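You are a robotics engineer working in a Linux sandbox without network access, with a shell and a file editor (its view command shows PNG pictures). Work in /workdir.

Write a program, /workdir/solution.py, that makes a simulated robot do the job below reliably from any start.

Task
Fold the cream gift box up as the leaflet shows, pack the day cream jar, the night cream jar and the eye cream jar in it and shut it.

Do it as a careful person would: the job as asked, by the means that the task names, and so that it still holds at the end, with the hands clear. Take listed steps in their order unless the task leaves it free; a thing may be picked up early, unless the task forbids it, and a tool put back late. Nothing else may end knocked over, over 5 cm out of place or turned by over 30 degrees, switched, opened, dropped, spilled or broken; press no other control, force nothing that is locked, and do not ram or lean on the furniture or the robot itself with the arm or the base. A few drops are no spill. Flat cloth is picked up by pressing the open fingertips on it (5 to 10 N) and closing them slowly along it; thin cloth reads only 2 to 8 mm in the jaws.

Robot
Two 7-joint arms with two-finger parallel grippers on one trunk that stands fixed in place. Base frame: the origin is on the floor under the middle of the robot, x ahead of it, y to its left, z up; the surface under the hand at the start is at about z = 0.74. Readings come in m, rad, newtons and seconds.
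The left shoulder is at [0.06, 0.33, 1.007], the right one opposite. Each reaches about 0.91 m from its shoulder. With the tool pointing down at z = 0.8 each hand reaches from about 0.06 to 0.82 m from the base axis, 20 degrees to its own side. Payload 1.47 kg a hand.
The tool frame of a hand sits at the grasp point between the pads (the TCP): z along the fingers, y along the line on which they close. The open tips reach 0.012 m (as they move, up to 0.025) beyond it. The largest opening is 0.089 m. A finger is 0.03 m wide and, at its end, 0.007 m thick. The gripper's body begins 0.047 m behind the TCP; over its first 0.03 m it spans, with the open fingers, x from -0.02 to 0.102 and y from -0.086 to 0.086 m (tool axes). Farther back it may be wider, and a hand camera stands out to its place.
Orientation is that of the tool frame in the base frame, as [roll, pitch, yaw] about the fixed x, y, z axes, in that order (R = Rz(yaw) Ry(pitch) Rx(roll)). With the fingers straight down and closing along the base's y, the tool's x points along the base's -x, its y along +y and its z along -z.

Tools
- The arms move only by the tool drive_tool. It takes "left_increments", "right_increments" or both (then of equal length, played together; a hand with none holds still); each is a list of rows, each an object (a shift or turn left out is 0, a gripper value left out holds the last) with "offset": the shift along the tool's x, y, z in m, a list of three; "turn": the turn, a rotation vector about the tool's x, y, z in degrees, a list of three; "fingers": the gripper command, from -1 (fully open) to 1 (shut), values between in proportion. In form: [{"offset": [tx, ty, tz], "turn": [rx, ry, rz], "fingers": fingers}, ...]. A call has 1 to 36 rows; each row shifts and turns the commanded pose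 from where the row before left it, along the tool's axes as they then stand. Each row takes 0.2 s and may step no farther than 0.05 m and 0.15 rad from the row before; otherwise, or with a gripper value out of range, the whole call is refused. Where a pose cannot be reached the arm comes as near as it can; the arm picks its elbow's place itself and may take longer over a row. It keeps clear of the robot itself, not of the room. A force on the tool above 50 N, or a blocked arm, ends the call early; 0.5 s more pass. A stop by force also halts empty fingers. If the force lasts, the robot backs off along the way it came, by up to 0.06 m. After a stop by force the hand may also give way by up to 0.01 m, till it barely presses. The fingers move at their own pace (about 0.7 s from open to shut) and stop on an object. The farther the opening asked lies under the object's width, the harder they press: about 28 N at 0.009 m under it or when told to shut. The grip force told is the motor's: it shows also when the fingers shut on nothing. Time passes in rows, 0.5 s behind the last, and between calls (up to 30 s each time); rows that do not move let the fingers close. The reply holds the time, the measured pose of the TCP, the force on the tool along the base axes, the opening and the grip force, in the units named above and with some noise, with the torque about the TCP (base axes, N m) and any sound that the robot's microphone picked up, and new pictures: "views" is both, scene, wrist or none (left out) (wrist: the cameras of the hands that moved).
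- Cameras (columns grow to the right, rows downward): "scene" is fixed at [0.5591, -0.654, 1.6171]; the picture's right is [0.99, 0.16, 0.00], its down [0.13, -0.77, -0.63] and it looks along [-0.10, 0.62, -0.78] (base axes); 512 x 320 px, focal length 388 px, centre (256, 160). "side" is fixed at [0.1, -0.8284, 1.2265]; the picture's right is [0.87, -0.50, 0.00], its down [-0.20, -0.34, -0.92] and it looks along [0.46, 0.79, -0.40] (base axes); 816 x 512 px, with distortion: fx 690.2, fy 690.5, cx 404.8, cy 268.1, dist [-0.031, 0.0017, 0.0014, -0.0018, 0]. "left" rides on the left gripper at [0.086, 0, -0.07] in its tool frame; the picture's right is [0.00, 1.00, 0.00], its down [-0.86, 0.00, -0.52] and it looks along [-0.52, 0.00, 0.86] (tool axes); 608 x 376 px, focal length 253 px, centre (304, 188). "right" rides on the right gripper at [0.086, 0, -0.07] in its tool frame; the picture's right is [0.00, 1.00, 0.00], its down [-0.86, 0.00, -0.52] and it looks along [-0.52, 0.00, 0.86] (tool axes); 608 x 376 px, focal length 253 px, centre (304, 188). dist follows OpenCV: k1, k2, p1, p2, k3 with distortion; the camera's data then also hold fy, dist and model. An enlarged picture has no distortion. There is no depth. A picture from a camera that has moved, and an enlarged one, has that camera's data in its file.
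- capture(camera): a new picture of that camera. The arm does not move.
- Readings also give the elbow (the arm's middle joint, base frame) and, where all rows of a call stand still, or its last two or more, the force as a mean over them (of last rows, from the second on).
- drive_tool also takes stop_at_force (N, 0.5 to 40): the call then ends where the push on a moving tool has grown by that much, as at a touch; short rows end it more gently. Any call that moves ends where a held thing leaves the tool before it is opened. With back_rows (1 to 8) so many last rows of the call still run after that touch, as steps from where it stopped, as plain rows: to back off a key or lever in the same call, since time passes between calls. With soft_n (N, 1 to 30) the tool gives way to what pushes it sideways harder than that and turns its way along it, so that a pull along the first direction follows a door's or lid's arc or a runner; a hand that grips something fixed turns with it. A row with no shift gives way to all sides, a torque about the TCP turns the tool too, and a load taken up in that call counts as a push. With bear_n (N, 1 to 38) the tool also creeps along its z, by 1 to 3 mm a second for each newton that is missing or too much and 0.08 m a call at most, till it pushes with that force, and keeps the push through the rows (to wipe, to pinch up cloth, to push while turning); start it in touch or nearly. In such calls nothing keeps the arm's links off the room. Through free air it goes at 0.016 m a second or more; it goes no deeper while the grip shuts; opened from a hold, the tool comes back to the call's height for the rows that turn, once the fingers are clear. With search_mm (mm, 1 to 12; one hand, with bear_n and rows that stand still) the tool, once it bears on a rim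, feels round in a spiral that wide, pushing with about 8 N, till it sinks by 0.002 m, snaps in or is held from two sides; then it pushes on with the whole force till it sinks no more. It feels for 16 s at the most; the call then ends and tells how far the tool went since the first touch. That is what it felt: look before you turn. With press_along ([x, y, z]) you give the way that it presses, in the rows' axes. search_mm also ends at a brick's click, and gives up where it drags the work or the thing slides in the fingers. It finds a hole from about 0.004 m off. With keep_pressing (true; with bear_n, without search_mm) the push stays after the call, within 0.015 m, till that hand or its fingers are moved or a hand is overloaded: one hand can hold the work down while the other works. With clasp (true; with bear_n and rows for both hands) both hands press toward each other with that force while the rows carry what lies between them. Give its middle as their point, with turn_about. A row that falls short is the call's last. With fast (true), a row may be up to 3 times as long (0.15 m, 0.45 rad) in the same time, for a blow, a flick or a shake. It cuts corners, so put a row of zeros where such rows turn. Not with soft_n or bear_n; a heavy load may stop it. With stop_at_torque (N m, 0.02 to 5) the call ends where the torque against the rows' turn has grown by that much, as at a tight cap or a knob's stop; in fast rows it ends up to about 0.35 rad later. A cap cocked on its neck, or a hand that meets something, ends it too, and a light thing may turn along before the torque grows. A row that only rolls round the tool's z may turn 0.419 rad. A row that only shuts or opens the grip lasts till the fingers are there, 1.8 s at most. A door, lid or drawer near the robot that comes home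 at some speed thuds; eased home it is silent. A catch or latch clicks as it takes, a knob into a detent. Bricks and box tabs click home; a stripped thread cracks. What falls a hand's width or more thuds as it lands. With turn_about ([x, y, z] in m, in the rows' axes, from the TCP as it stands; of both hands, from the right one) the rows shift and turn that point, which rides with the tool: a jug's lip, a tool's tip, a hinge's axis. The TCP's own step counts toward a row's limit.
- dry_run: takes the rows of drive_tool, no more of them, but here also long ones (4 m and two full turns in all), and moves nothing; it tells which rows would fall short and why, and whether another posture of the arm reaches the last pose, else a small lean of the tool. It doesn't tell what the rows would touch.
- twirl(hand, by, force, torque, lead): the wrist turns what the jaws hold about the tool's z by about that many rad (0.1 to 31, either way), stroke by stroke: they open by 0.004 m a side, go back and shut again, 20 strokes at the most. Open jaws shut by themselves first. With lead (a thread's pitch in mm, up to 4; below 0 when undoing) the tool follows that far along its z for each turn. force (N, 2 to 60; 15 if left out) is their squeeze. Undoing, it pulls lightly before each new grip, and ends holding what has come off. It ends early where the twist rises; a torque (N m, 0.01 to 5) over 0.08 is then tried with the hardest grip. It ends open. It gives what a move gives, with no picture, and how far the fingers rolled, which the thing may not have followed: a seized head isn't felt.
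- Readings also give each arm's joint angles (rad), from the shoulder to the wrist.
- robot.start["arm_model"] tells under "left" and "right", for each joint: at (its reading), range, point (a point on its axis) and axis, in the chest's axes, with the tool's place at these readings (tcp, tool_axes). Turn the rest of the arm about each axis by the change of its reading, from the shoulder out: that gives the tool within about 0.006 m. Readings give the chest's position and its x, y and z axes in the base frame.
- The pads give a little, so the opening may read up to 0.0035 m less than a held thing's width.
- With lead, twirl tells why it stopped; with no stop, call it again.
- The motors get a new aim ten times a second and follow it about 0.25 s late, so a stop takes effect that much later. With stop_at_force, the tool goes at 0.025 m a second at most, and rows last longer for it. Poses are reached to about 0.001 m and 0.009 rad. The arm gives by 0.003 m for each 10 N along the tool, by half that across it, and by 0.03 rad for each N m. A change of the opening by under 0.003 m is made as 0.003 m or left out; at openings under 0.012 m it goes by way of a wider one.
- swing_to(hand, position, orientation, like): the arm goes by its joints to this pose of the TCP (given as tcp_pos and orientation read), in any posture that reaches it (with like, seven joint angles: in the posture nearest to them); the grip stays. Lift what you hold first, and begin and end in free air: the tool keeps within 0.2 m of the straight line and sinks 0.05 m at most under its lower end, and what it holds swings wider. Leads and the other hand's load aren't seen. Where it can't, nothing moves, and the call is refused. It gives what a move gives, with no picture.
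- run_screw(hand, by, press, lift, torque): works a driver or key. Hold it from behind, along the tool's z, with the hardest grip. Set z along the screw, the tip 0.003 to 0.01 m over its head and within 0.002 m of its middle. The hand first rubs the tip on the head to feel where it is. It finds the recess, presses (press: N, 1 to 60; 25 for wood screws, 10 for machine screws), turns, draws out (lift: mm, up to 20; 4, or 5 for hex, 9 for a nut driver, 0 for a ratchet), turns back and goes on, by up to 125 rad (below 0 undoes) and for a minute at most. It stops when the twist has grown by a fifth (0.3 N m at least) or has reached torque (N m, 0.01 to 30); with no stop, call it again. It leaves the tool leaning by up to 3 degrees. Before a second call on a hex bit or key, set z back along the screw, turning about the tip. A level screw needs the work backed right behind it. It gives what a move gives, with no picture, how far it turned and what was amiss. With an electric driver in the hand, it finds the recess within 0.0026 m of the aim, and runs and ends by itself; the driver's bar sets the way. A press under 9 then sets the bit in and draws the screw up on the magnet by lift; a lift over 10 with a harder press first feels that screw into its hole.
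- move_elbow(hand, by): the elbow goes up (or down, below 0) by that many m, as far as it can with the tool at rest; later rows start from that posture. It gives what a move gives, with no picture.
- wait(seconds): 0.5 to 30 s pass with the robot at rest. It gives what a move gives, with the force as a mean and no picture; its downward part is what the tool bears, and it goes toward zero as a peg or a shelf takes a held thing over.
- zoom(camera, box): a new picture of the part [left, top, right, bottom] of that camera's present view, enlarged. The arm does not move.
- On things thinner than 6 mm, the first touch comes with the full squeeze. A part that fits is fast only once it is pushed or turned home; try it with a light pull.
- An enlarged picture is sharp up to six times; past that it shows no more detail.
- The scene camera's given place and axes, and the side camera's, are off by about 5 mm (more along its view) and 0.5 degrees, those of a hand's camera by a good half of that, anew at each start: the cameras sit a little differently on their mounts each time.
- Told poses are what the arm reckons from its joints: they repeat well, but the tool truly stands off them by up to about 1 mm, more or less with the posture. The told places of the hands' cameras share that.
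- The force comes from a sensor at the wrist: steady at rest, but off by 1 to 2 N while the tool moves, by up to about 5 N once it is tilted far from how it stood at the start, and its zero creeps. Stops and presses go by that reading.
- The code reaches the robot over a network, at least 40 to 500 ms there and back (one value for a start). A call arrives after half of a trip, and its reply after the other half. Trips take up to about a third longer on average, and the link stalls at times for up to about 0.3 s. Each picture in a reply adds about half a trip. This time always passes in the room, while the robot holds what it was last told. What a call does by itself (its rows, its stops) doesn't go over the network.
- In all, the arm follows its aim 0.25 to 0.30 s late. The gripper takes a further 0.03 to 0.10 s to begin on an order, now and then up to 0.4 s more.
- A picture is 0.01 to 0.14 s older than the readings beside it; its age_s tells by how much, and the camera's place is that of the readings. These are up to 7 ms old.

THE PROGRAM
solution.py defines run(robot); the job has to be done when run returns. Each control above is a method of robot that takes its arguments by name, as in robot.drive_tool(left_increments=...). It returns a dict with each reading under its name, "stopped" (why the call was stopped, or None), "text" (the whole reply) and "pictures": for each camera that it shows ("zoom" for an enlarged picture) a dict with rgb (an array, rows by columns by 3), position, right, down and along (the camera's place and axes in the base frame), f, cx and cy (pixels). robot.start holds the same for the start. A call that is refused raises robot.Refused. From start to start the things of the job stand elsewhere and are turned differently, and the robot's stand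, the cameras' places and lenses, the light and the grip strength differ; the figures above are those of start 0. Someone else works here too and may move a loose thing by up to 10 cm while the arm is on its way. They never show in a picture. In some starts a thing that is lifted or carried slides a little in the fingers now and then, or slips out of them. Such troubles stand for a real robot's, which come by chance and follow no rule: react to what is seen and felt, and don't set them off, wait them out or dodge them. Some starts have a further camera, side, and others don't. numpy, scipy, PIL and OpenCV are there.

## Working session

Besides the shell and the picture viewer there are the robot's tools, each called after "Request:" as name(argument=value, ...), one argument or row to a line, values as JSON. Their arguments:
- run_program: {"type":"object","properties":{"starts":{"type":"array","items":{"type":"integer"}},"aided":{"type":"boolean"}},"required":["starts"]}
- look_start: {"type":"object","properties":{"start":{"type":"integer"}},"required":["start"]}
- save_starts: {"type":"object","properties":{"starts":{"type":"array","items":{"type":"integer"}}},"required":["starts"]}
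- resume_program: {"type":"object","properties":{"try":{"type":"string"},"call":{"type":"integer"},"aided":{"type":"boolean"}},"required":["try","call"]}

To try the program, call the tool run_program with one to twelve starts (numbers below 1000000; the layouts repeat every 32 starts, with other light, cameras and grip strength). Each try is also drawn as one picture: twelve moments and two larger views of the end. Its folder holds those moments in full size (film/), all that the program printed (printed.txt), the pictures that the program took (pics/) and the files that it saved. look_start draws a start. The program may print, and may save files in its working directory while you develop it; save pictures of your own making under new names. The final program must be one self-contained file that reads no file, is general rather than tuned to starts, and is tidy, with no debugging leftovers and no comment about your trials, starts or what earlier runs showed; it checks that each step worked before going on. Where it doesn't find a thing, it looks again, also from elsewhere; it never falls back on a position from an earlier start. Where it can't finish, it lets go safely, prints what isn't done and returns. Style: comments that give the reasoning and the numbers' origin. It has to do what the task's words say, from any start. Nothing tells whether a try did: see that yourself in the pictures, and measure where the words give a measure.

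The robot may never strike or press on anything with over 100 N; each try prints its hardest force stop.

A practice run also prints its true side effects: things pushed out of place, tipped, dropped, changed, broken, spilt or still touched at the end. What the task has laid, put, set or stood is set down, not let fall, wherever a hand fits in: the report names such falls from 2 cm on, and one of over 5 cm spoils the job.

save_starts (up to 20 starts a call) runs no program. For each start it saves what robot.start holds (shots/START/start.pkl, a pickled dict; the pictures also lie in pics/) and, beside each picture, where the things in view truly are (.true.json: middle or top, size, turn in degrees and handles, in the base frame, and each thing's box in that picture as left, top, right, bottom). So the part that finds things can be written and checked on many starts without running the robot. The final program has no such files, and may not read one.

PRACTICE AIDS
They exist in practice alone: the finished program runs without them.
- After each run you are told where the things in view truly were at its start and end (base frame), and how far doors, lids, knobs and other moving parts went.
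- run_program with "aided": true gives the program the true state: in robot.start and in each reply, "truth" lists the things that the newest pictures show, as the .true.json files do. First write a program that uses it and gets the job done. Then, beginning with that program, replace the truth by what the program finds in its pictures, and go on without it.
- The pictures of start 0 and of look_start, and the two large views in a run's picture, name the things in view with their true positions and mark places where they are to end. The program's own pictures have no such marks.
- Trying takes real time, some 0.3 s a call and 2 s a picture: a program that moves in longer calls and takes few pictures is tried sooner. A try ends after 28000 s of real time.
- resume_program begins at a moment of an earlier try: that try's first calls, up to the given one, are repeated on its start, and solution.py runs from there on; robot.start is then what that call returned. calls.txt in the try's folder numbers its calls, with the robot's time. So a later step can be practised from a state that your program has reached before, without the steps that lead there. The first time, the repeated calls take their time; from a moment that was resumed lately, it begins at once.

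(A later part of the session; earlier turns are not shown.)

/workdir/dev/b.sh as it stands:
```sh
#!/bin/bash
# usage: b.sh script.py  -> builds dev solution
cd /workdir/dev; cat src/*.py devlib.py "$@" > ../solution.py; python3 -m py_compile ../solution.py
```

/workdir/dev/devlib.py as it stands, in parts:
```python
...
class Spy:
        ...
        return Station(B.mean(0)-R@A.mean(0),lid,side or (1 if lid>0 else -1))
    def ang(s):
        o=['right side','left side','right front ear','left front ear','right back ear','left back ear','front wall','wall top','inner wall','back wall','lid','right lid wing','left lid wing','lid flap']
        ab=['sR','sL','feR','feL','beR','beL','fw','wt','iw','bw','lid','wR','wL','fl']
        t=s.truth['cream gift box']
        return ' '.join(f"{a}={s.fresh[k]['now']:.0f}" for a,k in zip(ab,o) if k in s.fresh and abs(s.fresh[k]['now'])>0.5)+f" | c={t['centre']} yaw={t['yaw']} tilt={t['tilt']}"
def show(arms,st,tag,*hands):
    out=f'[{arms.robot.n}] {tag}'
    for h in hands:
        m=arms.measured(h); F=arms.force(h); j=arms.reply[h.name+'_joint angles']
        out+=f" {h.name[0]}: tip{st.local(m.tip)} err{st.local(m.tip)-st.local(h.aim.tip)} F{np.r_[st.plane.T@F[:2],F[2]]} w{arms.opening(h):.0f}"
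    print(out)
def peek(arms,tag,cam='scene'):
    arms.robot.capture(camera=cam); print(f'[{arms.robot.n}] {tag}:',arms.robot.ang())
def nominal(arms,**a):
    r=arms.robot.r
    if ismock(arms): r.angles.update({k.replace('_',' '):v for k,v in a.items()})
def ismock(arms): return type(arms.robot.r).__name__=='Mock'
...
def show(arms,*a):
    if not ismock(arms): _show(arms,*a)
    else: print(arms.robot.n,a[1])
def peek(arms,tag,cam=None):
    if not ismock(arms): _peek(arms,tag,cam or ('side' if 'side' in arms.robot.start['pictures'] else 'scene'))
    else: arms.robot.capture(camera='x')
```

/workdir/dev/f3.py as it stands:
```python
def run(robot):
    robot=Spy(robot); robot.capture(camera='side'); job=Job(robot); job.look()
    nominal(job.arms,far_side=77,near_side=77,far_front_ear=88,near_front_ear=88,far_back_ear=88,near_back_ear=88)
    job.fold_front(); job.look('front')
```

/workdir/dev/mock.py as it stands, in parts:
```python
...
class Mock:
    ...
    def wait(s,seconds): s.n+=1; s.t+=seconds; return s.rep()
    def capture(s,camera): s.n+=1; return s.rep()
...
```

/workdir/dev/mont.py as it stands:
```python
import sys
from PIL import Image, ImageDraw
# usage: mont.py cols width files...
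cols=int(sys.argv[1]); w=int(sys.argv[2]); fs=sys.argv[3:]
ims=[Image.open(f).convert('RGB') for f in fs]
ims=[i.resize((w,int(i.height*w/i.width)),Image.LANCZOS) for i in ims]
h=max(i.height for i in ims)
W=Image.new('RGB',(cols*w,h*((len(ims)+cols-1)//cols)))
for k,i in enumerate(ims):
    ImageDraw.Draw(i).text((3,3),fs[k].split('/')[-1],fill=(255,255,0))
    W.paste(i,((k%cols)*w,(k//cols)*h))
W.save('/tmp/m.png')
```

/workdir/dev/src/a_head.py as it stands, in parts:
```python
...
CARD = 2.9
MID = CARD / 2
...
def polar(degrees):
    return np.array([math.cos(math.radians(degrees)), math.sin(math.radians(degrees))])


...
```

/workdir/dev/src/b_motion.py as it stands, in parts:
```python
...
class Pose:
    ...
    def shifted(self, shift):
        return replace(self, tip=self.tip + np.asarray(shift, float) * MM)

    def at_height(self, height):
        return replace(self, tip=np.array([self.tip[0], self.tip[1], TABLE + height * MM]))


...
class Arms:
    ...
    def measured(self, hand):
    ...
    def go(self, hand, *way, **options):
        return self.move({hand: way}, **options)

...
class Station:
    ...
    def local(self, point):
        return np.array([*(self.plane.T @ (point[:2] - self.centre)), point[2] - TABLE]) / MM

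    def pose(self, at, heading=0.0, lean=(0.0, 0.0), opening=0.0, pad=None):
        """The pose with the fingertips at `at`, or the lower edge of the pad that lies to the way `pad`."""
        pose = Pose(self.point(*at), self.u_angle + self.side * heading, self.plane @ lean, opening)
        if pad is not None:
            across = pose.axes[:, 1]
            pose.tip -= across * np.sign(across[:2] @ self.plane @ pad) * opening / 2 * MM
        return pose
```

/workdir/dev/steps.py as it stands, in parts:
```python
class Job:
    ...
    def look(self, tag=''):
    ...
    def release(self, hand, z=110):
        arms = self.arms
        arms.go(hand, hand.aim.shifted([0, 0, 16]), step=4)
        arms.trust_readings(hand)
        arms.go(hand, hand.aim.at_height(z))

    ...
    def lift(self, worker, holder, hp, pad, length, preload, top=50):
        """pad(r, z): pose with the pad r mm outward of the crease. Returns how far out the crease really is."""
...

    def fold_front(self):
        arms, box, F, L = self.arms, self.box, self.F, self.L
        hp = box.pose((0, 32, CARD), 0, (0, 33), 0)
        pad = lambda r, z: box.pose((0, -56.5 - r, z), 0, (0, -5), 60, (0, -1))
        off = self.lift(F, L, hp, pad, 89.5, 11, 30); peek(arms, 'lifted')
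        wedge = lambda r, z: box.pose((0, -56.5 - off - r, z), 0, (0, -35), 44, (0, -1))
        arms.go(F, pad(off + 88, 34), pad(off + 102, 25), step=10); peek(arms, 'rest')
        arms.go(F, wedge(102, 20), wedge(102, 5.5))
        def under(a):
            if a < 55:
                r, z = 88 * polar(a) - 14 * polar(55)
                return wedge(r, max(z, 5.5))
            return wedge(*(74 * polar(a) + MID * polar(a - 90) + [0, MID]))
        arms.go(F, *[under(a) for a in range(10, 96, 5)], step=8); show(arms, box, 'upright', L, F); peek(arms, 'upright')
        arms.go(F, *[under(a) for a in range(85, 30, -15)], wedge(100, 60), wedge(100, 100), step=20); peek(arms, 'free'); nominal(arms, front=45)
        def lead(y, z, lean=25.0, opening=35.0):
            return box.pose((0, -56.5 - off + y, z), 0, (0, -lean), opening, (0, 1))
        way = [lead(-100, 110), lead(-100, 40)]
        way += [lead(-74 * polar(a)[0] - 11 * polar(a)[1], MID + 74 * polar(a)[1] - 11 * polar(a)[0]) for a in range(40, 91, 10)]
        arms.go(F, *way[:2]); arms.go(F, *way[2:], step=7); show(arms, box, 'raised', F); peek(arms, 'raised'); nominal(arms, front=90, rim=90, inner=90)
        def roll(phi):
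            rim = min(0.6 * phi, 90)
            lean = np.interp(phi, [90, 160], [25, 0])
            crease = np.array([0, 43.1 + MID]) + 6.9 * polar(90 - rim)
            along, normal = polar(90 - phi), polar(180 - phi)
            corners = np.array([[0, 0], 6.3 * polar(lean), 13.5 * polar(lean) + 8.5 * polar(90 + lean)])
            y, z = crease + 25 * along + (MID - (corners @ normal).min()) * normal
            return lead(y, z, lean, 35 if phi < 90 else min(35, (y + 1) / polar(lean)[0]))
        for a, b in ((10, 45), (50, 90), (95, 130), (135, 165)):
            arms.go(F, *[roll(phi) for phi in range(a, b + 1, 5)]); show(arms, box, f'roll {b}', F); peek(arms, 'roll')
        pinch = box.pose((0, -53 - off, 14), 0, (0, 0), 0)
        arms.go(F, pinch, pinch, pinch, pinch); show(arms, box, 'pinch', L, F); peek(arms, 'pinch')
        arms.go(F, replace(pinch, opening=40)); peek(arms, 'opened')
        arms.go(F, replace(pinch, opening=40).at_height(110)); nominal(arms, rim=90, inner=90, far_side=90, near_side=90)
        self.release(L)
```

```bash
cd /workdir/dev; python3 - <<'E'
s=open('steps.py').read()
a=s.index("        off = self.lift(F, L, hp, pad, 89.5, 11, 30)"); b=s.index("        def lead(")
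s=s[:a]+'''        off = self.lift(F, L, hp, pad, 89.5, 11, 10)
        def under(a, r=None):
            r = r or np.interp(a, [10, 20, 30, 40], [78.5, 77, 74, 72])
            out, z = r * polar(a)
            return box.pose((0, -56.5 - off - out, z), 0, (0, -np.interp(a, [10, 20, 30, 40], [5, 12, 25, 35])), 60, (0, -1))
        arms.go(F, *[under(a) for a in range(14, 41, 3)], step=8); show(arms, box, 'mid', F); peek(arms, 'mid')
        arms.go(F, *[under(a) for a in range(45, 96, 5)], step=8); show(arms, box, 'upright', F); peek(arms, 'upright')
        arms.go(F, under(80), under(60), under(40), under(40, 125), under(40, 125).shifted([0, 0, 30]), step=20); peek(arms, 'free'); nominal(arms, front=45)
        if not ismock(arms) and arms.robot.truth['front wall']['now'] < 20: raise SystemExit
'''+s[b:]
open('steps.py','w').write(s)
s=open('devlib.py').read()
s=s.replace("for a,k in zip(ab,o) if k in s.fresh and abs(s.fresh[k]['now'])>0.5)","for a,k in zip(ab,o) if k in s.fresh and s.chg(k))")
s=s.replace("    def ang(s):","    def chg(s,k):\n        v=s.fresh[k]['now']; d=s.__dict__.setdefault('old',{}); c=abs(v-d.get(k,0))>0.9\n        if c: d[k]=v\n        return c\n    def ang(s):")
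open('devlib.py','w').write(s)
E
./b.sh steps.py f3.py; python3 mock.py | grep call
```

```text
   call 28 rows 7: hands 24 knuckle1/knuckle-1 | table 59 right/carrier1 | card 13 right/carrier1/rim | reach 0.565
   call 30 rows 4: hands 28 knuckle1/knuckle-1 | table 52 right/carrier1 | card 6 right/carrier1/front | reach 0.563
   call 32 rows 1: hands 17 knuckle1/knuckle-1 | table 52 right/carrier1 | card 19 right/carrier1/rim | reach 0.563
   call 36 rows 3: hands 17 knuckle1/knuckle-1 | table 70 left/carrier-1 | card 46 left/carrier-1/near back ear | reach 0.506
```

Request:
resume_program(
  try="016_start29",
  call=88,
  aided=true,
)

```text
start 29: the program ran to its end; ended at 260 s after 38 calls; force stops 0; side effects: none; picture: runs/019_start29/film.png
truly, at the start (base frame, m): cream gift box middle [0.596, -0.028, 0.741], turned 12.0 degrees; day cream jar middle [0.49, 0.246, 0.752], turned -63.0 degrees; cream gift box inside top [0.596, -0.026, 0.743], turned 12.0 degrees; night cream jar middle [0.597, -0.283, 0.752], turned 97.0 degrees; eye cream jar middle [0.718, -0.28, 0.752], turned -36.0 degrees; cream gift box left front ear middle [0.502, -0.129, 0.741], turned to -0.0 degrees (shut 90.0, open 0.0); cream gift box left lid wing middle [0.464, 0.102, 0.741], turned to 0.0 degrees (shut 90.0, open 0.0); cream gift box inner wall middle [0.622, -0.153, 0.741], turned to 0.0 degrees (shut 90.0, open 0.0); cream gift box lid flap middle [0.551, 0.187, 0.741], turned to 0.0 degrees (shut 90.0, open 0.0); cream gift box wall top middle [0.617, -0.129, 0.741], turned to -0.0 degrees (shut 90.0, open 0.0); cream gift box lid middle [0.565, 0.12, 0.741], turned to -0.0 degrees (shut 90.0, open 0.0); cream gift box left back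 ear middle [0.47, 0.025, 0.741], turned to 0.0 degrees (shut 90.0, open 0.0); cream gift box front wall middle [0.612, -0.104, 0.741], turned to -0.0 degrees (shut 90.0, open 0.0); cream gift box back wall middle [0.58, 0.049, 0.741], turned to -0.0 degrees (shut 90.0, open 0.0); cream gift box left side middle [0.485, -0.051, 0.741], turned to 0.0 degrees (shut 90.0, open 0.0); cream gift box right lid wing middle [0.665, 0.144, 0.741], turned to 0.0 degrees (shut 90.0, open 0.0)
truly, at the end (base frame, m): cream gift box middle [0.568, -0.04, 0.741], turned 0.0 degrees; day cream jar middle [0.49, 0.246, 0.752], turned -63.0 degrees; cream gift box inside top [0.568, -0.039, 0.743], turned 0.0 degrees; night cream jar middle [0.597, -0.283, 0.752], turned 97.0 degrees; eye cream jar middle [0.718, -0.28, 0.752], turned -36.0 degrees; cream gift box inner wall middle [0.567, -0.107, 0.795], turned to 30.8 degrees (shut 90.0, open 0.0); cream gift box wall top middle [0.567, -0.124, 0.778], turned to 56.0 degrees (shut 90.0, open 0.0); cream gift box right front ear middle [0.635, -0.095, 0.767], turned to 88.2 degrees (shut 90.0, open 0.0); cream gift box front wall middle [0.567, -0.111, 0.758], turned to 50.0 degrees (shut 90.0, open 0.0); cream gift box lid middle [0.569, 0.111, 0.742], turned to 0.0 degrees (shut 90.0, open 0.0); cream gift box right back ear middle [0.639, 0.014, 0.766], turned to 86.2 degrees (shut 90.0, open 0.0); cream gift box lid flap middle [0.57, 0.179, 0.742], turned to -0.0 degrees (shut 90.0, open 0.0); cream gift box right lid wing middle [0.672, 0.112, 0.742], turned to -0.0 degrees (shut 90.0, open 0.0); cream gift box left front ear middle [0.5, -0.094, 0.766], turned to 88.6 degrees (shut 90.0, open 0.0); cream gift box back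 wall middle [0.569, 0.038, 0.742], turned to 0.0 degrees (shut 90.0, open 0.0); cream gift box right side middle [0.663, -0.041, 0.763], turned to 81.9 degrees (shut 90.0, open 0.0)
truly, parts that move: cream gift box left front ear turns from 90 (shut) to 0 (open) degrees: -0 at the start, -0 to 101.6 on the way, 88.6 at the end; cream gift box left lid wing turns from 90 (shut) to 0 (open) degrees: 0 at the start, 0 to 0 on the way, 0 at the end; cream gift box inner wall turns from 90 (shut) to 0 (open) degrees: 0 at the start, 0 to 59.2 on the way, 30.8 at the end; cream gift box lid flap turns from 90 (shut) to 0 (open) degrees: 0 at the start, 0 to 0 on the way, -0 at the end; cream gift box wall top turns from 90 (shut) to 0 (open) degrees: -0 at the start, -0 to 98.1 on the way, 56 at the end; cream gift box lid turns from 90 (shut) to 0 (open) degrees: -0 at the start, -0.1 to -0 on the way, 0 at the end; cream gift box left back ear turns from 90 (shut) to 0 (open) degrees: 0 at the start, 0 to 88.2 on the way, 88.1 at the end; cream gift box front wall turns from 90 (shut) to 0 (open) degrees: -0 at the start, -0 to 90 on the way, 50 at the end
[3] LOOK  sR=76 feR=88 feL=89 beR=86 | c=[0.573, -0.04, 0.742] yaw=-1.0 tilt=0
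[7] hold l: tip[ 0.8 32.   3.7] err[ 7.1 -0.  -0.7] F[ 0.3  4.  25.1] w0
[10] edge l: tip[ 0.8 31.9  3.7] err[ 7.1 -0.1 -0.7] F[ 0.3  3.9 25.2] w0 r: tip[   1.3 -116.8    2.8] err[ 1.3 -6.7 -0.1] F[-0.3 -8.4  1.5] w62
[11] preload off=1.7 l: tip[ 0.8 31.9  3.7] err[ 7.1 -0.1 -0.7] F[ 0.3  4.1 25.2] w0 r: tip[   1.5 -116.5    2.2] err[ 1.5 -9.7 -0.7] F[ -1.4 -11.9   2.5] w63
[12] lifted l: tip[ 0.8 32.   3.7] err[ 7.1 -0.  -0.7] F[-0.1  4.3 25.3] w0 r: tip[   1.3 -115.2   15.3] err[ 1.3 -9.6 -1.3] F[  0.  -10.5   0.6] w62
[13] mid r: tip[  1.9 -94.8  61.8] err[ 1.9 -4.7  0.9] F[ 0.6 -5.6  2.2] w61
[14] mid: sL=78 beL=88 fw=4 wt=47 iw=15 | c=[0.574, -0.041, 0.741] yaw=-1.0 tilt=0
[15] upright r: tip[  1.  -28.4  89.7] err[ 1.  -1.   0.8] F[ 1.  -3.3  1.1] w60
[16] upright: fw=57 wt=62 iw=13 | c=[0.574, -0.041, 0.741] yaw=-1.0 tilt=0
[18] free: fw=26 wt=30 iw=3 | c=[0.574, -0.041, 0.741] yaw=-1.0 tilt=0
[20] raised r: tip[  0.9 -86.   68.2] err[ 0.9 -0.9  0.1] F[ 1.  -2.6 -0.7] w35
[21] raised: fw=60 wt=44 iw=6 | c=[0.574, -0.041, 0.741] yaw=-1.0 tilt=0
[22] roll 45 r: tip[  0.8 -57.2  63.6] err[ 0.8 -1.4  0.1] F[-0.3 -2.3  0.8] w35
[23] roll: fw=80 wt=50 iw=8 | c=[0.574, -0.041, 0.741] yaw=-1.0 tilt=0
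[24] roll 90 r: tip[  1.8 -42.8  47.5] err[1.8 0.6 4.8] F[-0.3 -0.4  6.3] w36
[25] roll: sR=81 sL=82 feR=104 feL=102 fw=89 wt=65 iw=13 | c=[0.574, -0.041, 0.741] yaw=-1.0 tilt=0
  STOP call 26 stopped in row 8 (right hand): the held thing left the tool; the commanded pose is now the measured one
[26] roll 130 r: tip[  2.4 -44.4  34.1] err[0. 0. 0.] F[-0.2 -1.2  3.4] w29
[27] roll: sR=90 sL=90 feR=93 feL=92 fw=90 wt=96 iw=15 | c=[0.574, -0.041, 0.741] yaw=-1.0 tilt=0
[28] roll 165 r: tip[  2.2 -49.9  25.2] err[2.2 1.4 4.4] F[ 0.  -0.6  8.9] w18
[29] roll: feR=91 feL=91 wt=98 iw=57 | c=[0.574, -0.041, 0.741] yaw=-1.0 tilt=0
[30] pinch l: tip[ 0.8 31.9  3.7] err[ 7.2 -0.1 -0.7] F[ 1.   3.4 24.3] w0 r: tip[  2.3 -50.6  25.2] err[ 2.3  4.1 11.2] F[-5.2 -0.9 21.9] w17
[31] pinch: feR=90 feL=90 fw=89 iw=59 | c=[0.574, -0.041, 0.741] yaw=-1.0 tilt=0
[33] opened: wt=97 iw=57 | c=[0.574, -0.041, 0.741] yaw=-1.0 tilt=0
[38] LOOK front sR=82 sL=83 feR=88 feL=89 fw=50 wt=56 iw=31 | c=[0.568, -0.04, 0.741] yaw=0.0 tilt=0
```

```bash
cd /workdir/dev; python3 - <<'E'
s=open('steps.py').read()
a=s.index("    def fold_front(self):")
s=s[:a]+'''    def fold_front(self):
        arms, box, F, L = self.arms, self.box, self.F, self.L
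        hp = box.pose((0, 34, CARD), 0, (0, 35), 0)
        pad = lambda r, z: box.pose((0, -56.5 - r, z), 0, (0, -5), 60, (0, -1))
        off = self.lift(F, L, hp, pad, 89.5, 11, 10)
        arms.go(F, *[pad(*(np.interp(a, [10, 20, 40], [78.5, 77, 72]) * polar(a) + [off, 0])) for a in range(14, 42, 3)], step=8); show(arms, box, 'mid', F); peek(arms, 'mid')
        wedge = lambda r, z: box.pose((0, -56.5 - off - r, max(z, 5.5)), 0, (0, -38), 44, (0, -1))
        arms.go(F, pad(off + 80, 40), pad(off + 108, 35), wedge(108, 25), wedge(104, 0), step=12); peek(arms, 'rest')
        arms.go(F, *[wedge(*(85 * polar(a) - 13 * polar(52))) for a in range(10, 51, 5)],
                *[wedge(*(np.interp(a, [55, 75], [70, 60]) * polar(a))) for a in range(55, 101, 5)], step=8); show(arms, box, 'upright', F); peek(arms, 'upright')
        arms.go(F, wedge(20, 58), wedge(70, 55), wedge(85, 100), step=20); peek(arms, 'free'); nominal(arms, front=45)
        if not ismock(arms) and arms.robot.truth['front wall']['now'] < 20: raise SystemExit
        def lead(y, z, lean=25.0, opening=35.0):
            return box.pose((0, -56.5 - off + y, z), 0, (0, -lean), opening, (0, 1))
        arms.go(F, lead(-90, 110), lead(-90, 52))
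        arms.go(F, lead(-60, 54), lead(-30, 63), lead(-8, 66), step=7); show(arms, box, 'raised', F); peek(arms, 'raised'); nominal(arms, front=90, rim=90, inner=90)
        def roll(phi):
            rim = min(0.8 * phi, 95)
            lean = np.interp(phi, [90, 145], [25, 0])
            crease = np.array([0, 43.1 + MID]) + 6.9 * polar(90 - rim)
            along, normal = polar(90 - phi), polar(180 - phi)
            corners = np.array([[0, 0], 6.3 * polar(lean), 13.5 * polar(lean) + 8.5 * polar(90 + lean)])
            y, z = crease + np.interp(phi, [90, 145], [26, 32]) * along + (MID - (corners @ normal).min()) * normal
            return lead(y, z, lean, 37 if phi < 90 else min(37, (y + 1.5) / polar(lean)[0]))
        for a, b in ((20, 90), (95, 150)):
            for _ in range(3):
                if not arms.go(F, *[roll(phi) for phi in range(a, b + 1, 5)]): break
                a = b - 15
            show(arms, box, f'roll {b}', F); peek(arms, 'roll')
        z = box.local(arms.measured(F).tip)[2]
        for w in (20, 15, 0):
            pinch = box.pose((0, -56.5 - off - MID + max(w, 10) / 2, z + 1), 0, (0, 0), w)
            arms.go(F, pinch, pinch, pinch, pinch); show(arms, box, 'pinch', F); peek(arms, 'pinch')
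        if not ismock(arms): arms.robot.capture(camera=F.name); arms.robot.capture(camera=L.name)
        arms.go(F, pinch.shifted([0, 0, -4]), step=1); show(arms, box, 'down', F); peek(arms, 'down')
        arms.go(F, replace(pinch, opening=40)); peek(arms, 'opened')
        arms.go(F, replace(pinch, opening=40).at_height(110)); nominal(arms, rim=90, inner=90, far_side=90, near_side=90)
        self.release(L)
'''
open('steps.py','w').write(s)
E
./b.sh steps.py f3.py; python3 mock.py | grep call
```

```text
   call 26 rows 12: hands 19 knuckle1/knuckle-1 | table 55 right/carrier1 | card 10 right/carrier1/rim | reach 0.567
   call 34 rows 4: hands 33 knuckle1/knuckle-1 | table 52 right/carrier1 | card 6 right/carrier1/front | reach 0.563
   call 36 rows 1: hands 22 knuckle1/knuckle-1 | table 56 right/carrier1 | card 21 right/carrier1/rim | reach 0.563
   call 40 rows 3: hands 22 knuckle1/knuckle-1 | table 69 left/carrier-1 | card 46 left/carrier-1/near back ear | reach 0.504
```

Request:
resume_program(
  try="016_start29",
  call=88,
  aided=true,
)

```text
start 29: the program ran to its end; ended at 263 s after 44 calls; force stops 0; side effects: none; picture: runs/020_start29/film.png
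truly, at the start (base frame, m): cream gift box middle [0.596, -0.028, 0.741], turned 12.0 degrees; day cream jar middle [0.49, 0.246, 0.752], turned -63.0 degrees; cream gift box inside top [0.596, -0.026, 0.743], turned 12.0 degrees; night cream jar middle [0.597, -0.283, 0.752], turned 97.0 degrees; eye cream jar middle [0.718, -0.28, 0.752], turned -36.0 degrees; cream gift box left front ear middle [0.502, -0.129, 0.741], turned to -0.0 degrees (shut 90.0, open 0.0); cream gift box left lid wing middle [0.464, 0.102, 0.741], turned to 0.0 degrees (shut 90.0, open 0.0); cream gift box inner wall middle [0.622, -0.153, 0.741], turned to 0.0 degrees (shut 90.0, open 0.0); cream gift box lid flap middle [0.551, 0.187, 0.741], turned to 0.0 degrees (shut 90.0, open 0.0); cream gift box wall top middle [0.617, -0.129, 0.741], turned to -0.0 degrees (shut 90.0, open 0.0); cream gift box lid middle [0.565, 0.12, 0.741], turned to -0.0 degrees (shut 90.0, open 0.0); cream gift box left back ear middle [0.47, 0.025, 0.741], turned to 0.0 degrees (shut 90.0, open 0.0); cream gift box front wall middle [0.612, -0.104, 0.741], turned to -0.0 degrees (shut 90.0, open 0.0); cream gift box back wall middle [0.58, 0.049, 0.741], turned to -0.0 degrees (shut 90.0, open 0.0); cream gift box left side middle [0.485, -0.051, 0.741], turned to 0.0 degrees (shut 90.0, open 0.0); cream gift box right lid wing middle [0.665, 0.144, 0.741], turned to 0.0 degrees (shut 90.0, open 0.0)
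truly, at the end (base frame, m): cream gift box middle [0.568, -0.039, 0.741], turned -1.0 degrees; day cream jar middle [0.49, 0.246, 0.752], turned -63.0 degrees; cream gift box inside top [0.568, -0.038, 0.743], turned -1.0 degrees; night cream jar middle [0.597, -0.283, 0.752], turned 97.0 degrees; eye cream jar middle [0.718, -0.28, 0.752], turned -36.0 degrees; cream gift box inner wall middle [0.567, -0.107, 0.795], turned to 60.8 degrees (shut 90.0, open 0.0); cream gift box wall top middle [0.567, -0.123, 0.779], turned to 28.9 degrees (shut 90.0, open 0.0); cream gift box right front ear middle [0.635, -0.095, 0.767], turned to 87.5 degrees (shut 90.0, open 0.0); cream gift box front wall middle [0.567, -0.109, 0.758], turned to 51.3 degrees (shut 90.0, open 0.0); cream gift box lid middle [0.57, 0.112, 0.742], turned to -0.0 degrees (shut 90.0, open 0.0); cream gift box lid flap middle [0.571, 0.18, 0.742], turned to -0.0 degrees (shut 90.0, open 0.0); cream gift box right back ear middle [0.639, 0.015, 0.766], turned to 86.2 degrees (shut 90.0, open 0.0); cream gift box right lid wing middle [0.672, 0.113, 0.742], turned to -0.0 degrees (shut 90.0, open 0.0); cream gift box left front ear middle [0.5, -0.093, 0.766], turned to 87.8 degrees (shut 90.0, open 0.0); cream gift box back wall middle [0.569, 0.039, 0.742], turned to 0.0 degrees (shut 90.0, open 0.0); cream gift box right side middle [0.662, -0.041, 0.763], turned to 81.9 degrees (shut 90.0, open 0.0)
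truly, parts that move: cream gift box left front ear turns from 90 (shut) to 0 (open) degrees: -0 at the start, -0 to 113.1 on the way, 87.8 at the end; cream gift box left lid wing turns from 90 (shut) to 0 (open) degrees: 0 at the start, 0 to 0 on the way, -0 at the end; cream gift box inner wall turns from 90 (shut) to 0 (open) degrees: 0 at the start, -1.5 to 114.2 on the way, 60.8 at the end; cream gift box lid flap turns from 90 (shut) to 0 (open) degrees: 0 at the start, 0 to 0 on the way, -0 at the end; cream gift box wall top turns from 90 (shut) to 0 (open) degrees: -0 at the start, -0 to 59.5 on the way, 28.9 at the end; cream gift box lid turns from 90 (shut) to 0 (open) degrees: -0 at the start, -0 to -0 on the way, -0 at the end; cream gift box left back ear turns from 90 (shut) to 0 (open) degrees: 0 at the start, 0 to 88.2 on the way, 88.1 at the end; cream gift box front wall turns from 90 (shut) to 0 (open) degrees: -0 at the start, -0 to 93.7 on the way, 51.3 at the end
[3] LOOK  sR=76 feR=88 feL=89 beR=86 | c=[0.573, -0.04, 0.742] yaw=-1.0 tilt=0
[7] hold l: tip[-0.  33.7  4. ] err[ 6.3 -0.3 -0.4] F[ 1.9  2.2 24.6] w0
[10] edge l: tip[-0.1 33.7  4. ] err[ 6.2 -0.3 -0.4] F[ 2.   2.1 24.4] w0 r: tip[   0.4 -116.5    3. ] err[ 0.4 -6.3 -0. ] F[-0.7 -7.1  2.1] w62
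[11] preload off=1.3 l: tip[-0.1 33.8  4. ] err[ 6.2 -0.2 -0.4] F[ 1.7  2.5 24.7] w0 r: tip[   0.6 -116.     2.8] err[ 0.6 -9.5 -0.2] F[ -0.2 -10.9   1.6] w62
[12] lifted l: tip[-0.1 34.   4. ] err[ 6.2  0.  -0.4] F[ 0.   4.  26.1] w0 r: tip[   0.4 -114.6   15.1] err[ 0.4 -9.3 -1.5] F[ -0.9 -10.8   0.6] w62
[13] mid r: tip[ -0.5 -82.7  49.3] err[-0.5 -0.4 -0.6] F[ 0.2 -0.6 -0.1] w60
[14] mid: sL=78 beL=88 wt=16 iw=-2 | c=[0.574, -0.04, 0.741] yaw=-1.0 tilt=0
[16] rest:  | c=[0.574, -0.04, 0.741] yaw=-1.0 tilt=0
[17] upright r: tip[  1.7 -29.9  76. ] err[1.7 0.2 3.4] F[ 1.9 -2.8  2. ] w44
[18] upright: feR=91 feL=91 fw=87 wt=33 iw=6 | c=[0.574, -0.04, 0.741] yaw=-1.0 tilt=0
[20] free: feR=88 feL=89 fw=42 wt=19 iw=2 | c=[0.574, -0.04, 0.741] yaw=-1.0 tilt=0
[22] raised r: tip[ -0.5 -81.4  58.3] err[-0.5  0.3 -0.3] F[ 0.  -1.9 -0.3] w34
[23] raised: fw=80 wt=23 | c=[0.574, -0.04, 0.741] yaw=-1.0 tilt=0
[24] roll 90 r: tip[  0.4 -41.3  45.8] err[0.4 0.7 5.5] F[-3.5 -3.2  9.1] w38
[25] roll: sR=80 sL=80 feR=113 feL=113 fw=94 wt=60 iw=14 | c=[0.574, -0.04, 0.741] yaw=-1.0 tilt=0
[26] roll 150 r: tip[  0.9 -37.   38.3] err[ 0.9  9.6 21.3] F[-12.7   0.8  33.3] w43
[27] roll: sR=83 sL=83 feR=109 feL=109 fw=92 wt=31 iw=70 | c=[0.574, -0.04, 0.741] yaw=-1.0 tilt=0
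[28] pinch r: tip[  0.6 -48.5  41.9] err[0.6 0.8 2.6] F[ 1.2 -1.   3.1] w22
[29] pinch: feR=91 feL=91 fw=88 wt=51 iw=68 | c=[0.574, -0.04, 0.741] yaw=-1.0 tilt=0
[30] pinch r: tip[  0.6 -50.3  41.8] err[0.6 1.5 2.5] F[-0.6 -0.7  4.4] w17
[31] pinch: sR=84 sL=84 feL=92 fw=89 wt=50 iw=78 | c=[0.574, -0.04, 0.741] yaw=-1.0 tilt=0
[32] pinch r: tip[  0.4 -53.2  41.8] err[0.4 1.1 2.5] F[-1.2 -0.7  5.8] w12
[33] pinch: feR=89 feL=89 wt=38 iw=110 | c=[0.574, -0.041, 0.741] yaw=-1.0 tilt=0
[36] down r: tip[  0.4 -53.2  41.8] err[0.4 1.1 6.5] F[-4.  -2.  11.6] w12
[37] down: sR=86 sL=86 wt=36 iw=114 | c=[0.574, -0.041, 0.741] yaw=-1.0 tilt=0
[39] opened: sR=85 sL=85 feR=88 feL=88 fw=83 wt=39 iw=83 | c=[0.574, -0.041, 0.741] yaw=-1.0 tilt=0
[44] LOOK front sR=82 sL=83 feR=88 fw=51 wt=29 iw=61 | c=[0.568, -0.039, 0.741] yaw=-1.0 tilt=0
```

```bash
cd /workdir/dev; python3 - <<'E'
s=open('steps.py').read()
a=s.index("        def roll(phi):"); b=s.index("        z = box.local(arms.measured(F).tip)[2]")
s=s[:a]+'''        def roll(phi, press=0):
            rim = min(0.9 * phi, 92)
            lean = np.interp(phi, [90, 145], [25, 0])
            crease = np.array([0, 43.1 + MID]) + 6.9 * polar(90 - rim)
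            along, normal = polar(90 - phi), polar(180 - phi)
            corners = np.array([[0, 0], 6.3 * polar(lean), 13.5 * polar(lean) + 8.5 * polar(90 + lean)])
            y, z = crease + np.interp(phi, [20, 70, 90, 145], [17, 8, 8, 31]) * along + (MID - press - (corners @ normal).min()) * normal
            return lead(y - np.interp(phi, [20, 50, 90], [6, 6, 0]), z, lean, 35 if phi < 90 else np.interp(phi, [90, 120, 150], [35, 30, 25]))
        for a, b, p0, p1 in ((20, 50, 0, 2), (55, 70, 2, 5), (75, 90, 5, 8), (95, 120, 7, 3), (125, 150, 3, 1)):
            for _ in range(3):
                if not arms.go(F, *[roll(phi, np.interp(phi, [a, b], [p0, p1])) for phi in range(a, b + 1, 5)]): break
            show(arms, box, f'roll {b}', F); peek(arms, 'roll')
'''+s[b:]
s=s.replace("lead(-30, 63), lead(-8, 66), step=7)","lead(-30, 60), lead(-15, 61), step=7)")
open('steps.py','w').write(s)
E
./b.sh steps.py f3.py; python3 mock.py | grep call
```

```text
   call 32 rows 6: hands 21 knuckle1/knuckle-1 | table 56 right/carrier1 | card 11 right/carrier1/rim | reach 0.567
   call 40 rows 4: hands 33 knuckle1/knuckle-1 | table 53 right/carrier1 | card 7 right/carrier1/front | reach 0.563
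   call 42 rows 1: hands 22 knuckle1/knuckle-1 | table 57 right/carrier1 | card 21 right/carrier1/rim | reach 0.563
   call 46 rows 3: hands 22 knuckle1/knuckle-1 | table 69 left/carrier-1 | card 46 left/carrier-1/near back ear | reach 0.504
```

Request:
resume_program(
  try="016_start29",
  call=88,
  aided=true,
)

```text
start 29: the program ran to its end; ended at 267 s after 50 calls; force stops 0; side effects: none; picture: runs/021_start29/film.png
truly, at the start (base frame, m): cream gift box middle [0.596, -0.028, 0.741], turned 12.0 degrees; day cream jar middle [0.49, 0.246, 0.752], turned -63.0 degrees; cream gift box inside top [0.596, -0.026, 0.743], turned 12.0 degrees; night cream jar middle [0.597, -0.283, 0.752], turned 97.0 degrees; eye cream jar middle [0.718, -0.28, 0.752], turned -36.0 degrees; cream gift box left front ear middle [0.502, -0.129, 0.741], turned to -0.0 degrees (shut 90.0, open 0.0); cream gift box left lid wing middle [0.464, 0.102, 0.741], turned to 0.0 degrees (shut 90.0, open 0.0); cream gift box inner wall middle [0.622, -0.153, 0.741], turned to 0.0 degrees (shut 90.0, open 0.0); cream gift box lid flap middle [0.551, 0.187, 0.741], turned to 0.0 degrees (shut 90.0, open 0.0); cream gift box wall top middle [0.617, -0.129, 0.741], turned to -0.0 degrees (shut 90.0, open 0.0); cream gift box lid middle [0.565, 0.12, 0.741], turned to -0.0 degrees (shut 90.0, open 0.0); cream gift box left back ear middle [0.47, 0.025, 0.741], turned to 0.0 degrees (shut 90.0, open 0.0); cream gift box front wall middle [0.612, -0.104, 0.741], turned to -0.0 degrees (shut 90.0, open 0.0); cream gift box back wall middle [0.58, 0.049, 0.741], turned to -0.0 degrees (shut 90.0, open 0.0); cream gift box left side middle [0.485, -0.051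, 0.741], turned to 0.0 degrees (shut 90.0, open 0.0); cream gift box right lid wing middle [0.665, 0.144, 0.741], turned to 0.0 degrees (shut 90.0, open 0.0)
truly, at the end (base frame, m): cream gift box middle [0.568, -0.039, 0.741], turned -1.0 degrees; day cream jar middle [0.49, 0.246, 0.752], turned -63.0 degrees; cream gift box inside top [0.568, -0.038, 0.743], turned -1.0 degrees; night cream jar middle [0.597, -0.283, 0.752], turned 97.0 degrees; eye cream jar middle [0.718, -0.28, 0.752], turned -36.0 degrees; cream gift box inner wall middle [0.567, -0.124, 0.804], turned to 1.4 degrees (shut 90.0, open 0.0); cream gift box wall top middle [0.567, -0.123, 0.779], turned to 32.4 degrees (shut 90.0, open 0.0); cream gift box right front ear middle [0.636, -0.094, 0.768], turned to 88.4 degrees (shut 90.0, open 0.0); cream gift box front wall middle [0.567, -0.109, 0.759], turned to 52.4 degrees (shut 90.0, open 0.0); cream gift box lid middle [0.57, 0.112, 0.742], turned to -0.0 degrees (shut 90.0, open 0.0); cream gift box right back ear middle [0.64, 0.015, 0.767], turned to 86.1 degrees (shut 90.0, open 0.0); cream gift box lid flap middle [0.57, 0.18, 0.742], turned to -0.0 degrees (shut 90.0, open 0.0); cream gift box right lid wing middle [0.672, 0.113, 0.742], turned to -0.0 degrees (shut 90.0, open 0.0); cream gift box left front ear middle [0.498, -0.092, 0.768], turned to 89.2 degrees (shut 90.0, open 0.0); cream gift box back wall middle [0.569, 0.039, 0.742], turned to 0.0 degrees (shut 90.0, open 0.0); cream gift box right side middle [0.663, -0.04, 0.763], turned to 79.3 degrees (shut 90.0, open 0.0)
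truly, parts that move: cream gift box left front ear turns from 90 (shut) to 0 (open) degrees: -0 at the start, -0 to 126.4 on the way, 89.2 at the end; cream gift box left lid wing turns from 90 (shut) to 0 (open) degrees: 0 at the start, 0 to 0 on the way, 0 at the end; cream gift box inner wall turns from 90 (shut) to 0 (open) degrees: 0 at the start, -1.5 to 9 on the way, 1.4 at the end; cream gift box lid flap turns from 90 (shut) to 0 (open) degrees: 0 at the start, 0 to 0 on the way, -0 at the end; cream gift box wall top turns from 90 (shut) to 0 (open) degrees: -0 at the start, -0 to 65.4 on the way, 32.4 at the end; cream gift box lid turns from 90 (shut) to 0 (open) degrees: -0 at the start, -0.2 to -0 on the way, -0 at the end; cream gift box left back ear turns from 90 (shut) to 0 (open) degrees: 0 at the start, 0 to 88.2 on the way, 88.1 at the end; cream gift box front wall turns from 90 (shut) to 0 (open) degrees: -0 at the start, -0 to 97.1 on the way, 52.4 at the end
11.2   0.7] w62
[13] mid r: tip[  0.1 -82.4  49.9] err[0.1 0.3 0. ] F[ 0.2 -0.2 -0.2] w60
[14] mid: sL=78 beL=88 wt=15 iw=-2 | c=[0.574, -0.04, 0.741] yaw=-1.0 tilt=0
[16] rest:  | c=[0.574, -0.04, 0.741] yaw=-1.0 tilt=0
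[17] upright r: tip[  2.5 -30.3  76.3] err[2.5 0.3 3.7] F[ 1.9 -3.1  2. ] w44
[18] upright: feR=92 feL=92 fw=88 wt=30 iw=6 | c=[0.574, -0.04, 0.741] yaw=-1.0 tilt=0
[20] free: feR=88 feL=89 fw=42 wt=18 iw=2 | c=[0.574, -0.04, 0.741] yaw=-1.0 tilt=0
[22] raised r: tip[  0.9 -89.2  54.5] err[ 0.9 -0.1  0.9] F[-0.2 -2.1  0.4] w34
[23] raised: fw=76 wt=21 | c=[0.574, -0.04, 0.741] yaw=-1.0 tilt=0
[24] roll 50 r: tip[  1.  -67.4  53. ] err[ 1.  -0.3  2.7] F[-0.1 -2.8  3.1] w35
[25] roll: feR=97 feL=98 fw=92 wt=26 iw=4 | c=[0.574, -0.04, 0.741] yaw=-1.0 tilt=0
[26] roll 70 r: tip[  1.9 -61.2  46.2] err[1.9 1.1 6.6] F[-1.8 -2.4 10.2] w36
[27] roll: sL=77 feR=115 feL=120 fw=95 wt=41 iw=7 | c=[0.574, -0.04, 0.741] yaw=-1.0 tilt=0
[28] roll 90 r: tip[  1.8 -56.9  41.6] err[1.8 2.4 9.9] F[-3.3 -2.6 15.1] w36
[29] roll: sL=75 feR=128 feL=126 fw=97 wt=60 | c=[0.574, -0.04, 0.741] yaw=-1.0 tilt=0
[30] roll 120 r: tip[  3.3 -47.   37.4] err[3.3 2.1 7.7] F[ 0.2 -0.4  8.9] w32
[31] roll: sR=77 sL=77 feR=109 feL=109 fw=88 wt=65 | c=[0.574, -0.04, 0.741] yaw=-1.0 tilt=0
[32] roll 150 r: tip[  3.2 -46.7  25.8] err[3.2 1.3 8.1] F[-0.9 -2.2 10.6] w32
[33] roll: feR=114 feL=114 fw=94 wt=58 iw=4 | c=[0.574, -0.04, 0.741] yaw=-1.0 tilt=0
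  STOP call 34 stopped in row 4 (right hand): the held thing left the tool; the commanded pose is now the measured one
[34] pinch r: tip[  0.8 -48.8  28.4] err[0. 0. 0.] F[1.3 0.1 2.5] w32
[35] pinch: sR=78 sL=78 feR=103 feL=103 fw=90 wt=56 iw=6 | c=[0.574, -0.04, 0.741] yaw=-1.0 tilt=0
  STOP call 36 stopped in row 3 (right hand): the held thing left the tool; the commanded pose is now the measured one
[36] pinch r: tip[  0.2 -50.9  29.3] err[0. 0. 0.] F[ 0.9 -0.7  1.7] w32
[37] pinch: feR=98 feL=98 fw=87 iw=7 | c=[0.574, -0.04, 0.741] yaw=-1.0 tilt=0
[38] pinch r: tip[  0.4 -52.7  29.2] err[0.4 2.1 2.4] F[-1.9  0.4  6. ] w32
[39] pinch: feR=95 feL=95 fw=84 wt=59 | c=[0.574, -0.04, 0.741] yaw=-1.0 tilt=0
[42] down r: tip[  0.8 -53.   27.9] err[0.8 1.8 5.1] F[-2.6 -0.7  9.5] w32
[43] down: wt=60 iw=9 | c=[0.574, -0.041, 0.741] yaw=-1.0 tilt=0
[45] opened: sR=79 sL=79 feR=103 feL=103 fw=92 wt=54 iw=5 | c=[0.574, -0.041, 0.741] yaw=-1.0 tilt=0
[50] LOOK front feR=88 feL=89 fw=52 wt=32 iw=1 | c=[0.568, -0.039, 0.741] yaw=-1.0 tilt=0
```

```bash
cd /workdir; P=runs/021_start29/pics; ls $P | grep -E "(left|right).png" | tr '\n' ' '; python3 dev/mont.py 2 760 $(ls $P/*_right.png | tail -2 | head -1) $(ls $P/*_left.png | tail -2 | head -1)
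```

```text
113_left.png 113_right.png 116_left.png 116_right.png 154_right.png 155_left.png 164_left.png 164_right.png 
```

View /tmp/m.png

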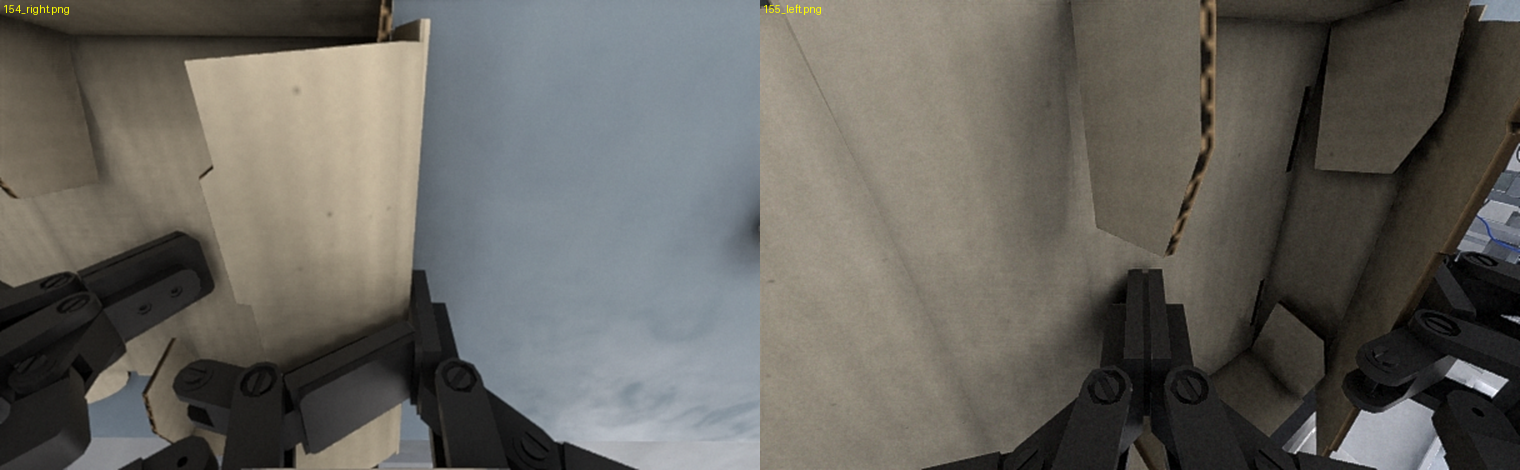

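```bash
cd /workdir/dev
cat > f4.py <<'E'
def run(robot):
    robot=Spy(robot); robot.capture(camera='side'); job=Job(robot); job.look()
    arms, box, s, self = job.arms, job.box, 1, job
    hp = box.pose((-42 * s, 8, CARD), 0 if s < 0 else -180, (-8 * s, 25), 0)
    pad = lambda r, z, w=60: box.pose((s * (91.5 + r), 2, z), 90, (5 * s, 0), w, (s, 0))
    off = self.lift(self.F, self.L, hp, pad, 43.2, 10, 45); peek(arms,'lift')
    arms.go(self.F, pad(off+45,24), pad(off+52,20,30), pad(off+52,4,30), step=10); peek(arms,'rest')
    def arc(a, r=32):
        c, n = polar(a)
        return pad(off + r * c + MID * n, MID + r * n - MID * c, 30)
    arms.go(self.F, *[box.pose((s*(91.5+off+r),2,z),90,(l*s,0),30,(s,0)) for r,z,l in ((50,4,30),(36,4,30),(30,10,30),(22,20,25),(12,28,15))],step=4); show(arms, box, 'wedge', self.F); peek(arms,'wedge')
    for top,hold in ((140,0),(150,0),(160,0),(160,15),(175,0),(175,15)):
        way=[arc(a) for a in np.arange(85, 136, 10)]
        n=np.array([*(box.plane@[s*polar(50)[0],0]),polar(50)[1]])
        arms.go(self.F, *way, step=6); arms.go(self.F, arc(135).shifted(-n*32*math.radians(top-135)), step=3)
        if hold: arms.wait(hold)
        show(arms, box, f'over {top}', self.F); peek(arms, 'over')
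        arms.go(self.F, *way[::-1], pad(off+18,28,30), step=15); peek(arms,'   rest')
E
./b.sh steps.py f4.py; python3 mock.py | grep call | sort -k6 -n | head -3
```

```text
   call 40 rows 8: hands 5 block/body | table 44 right/carrier1 | card 42 right/carrier1/base | reach 0.657
   call 45 rows 8: hands 5 block/body | table 44 right/carrier1 | card 42 right/carrier1/base | reach 0.657
   call 29 rows 5: hands 9 block/body | table 50 right/carrier1 | card 48 right/carrier1/base | reach 0.657
```

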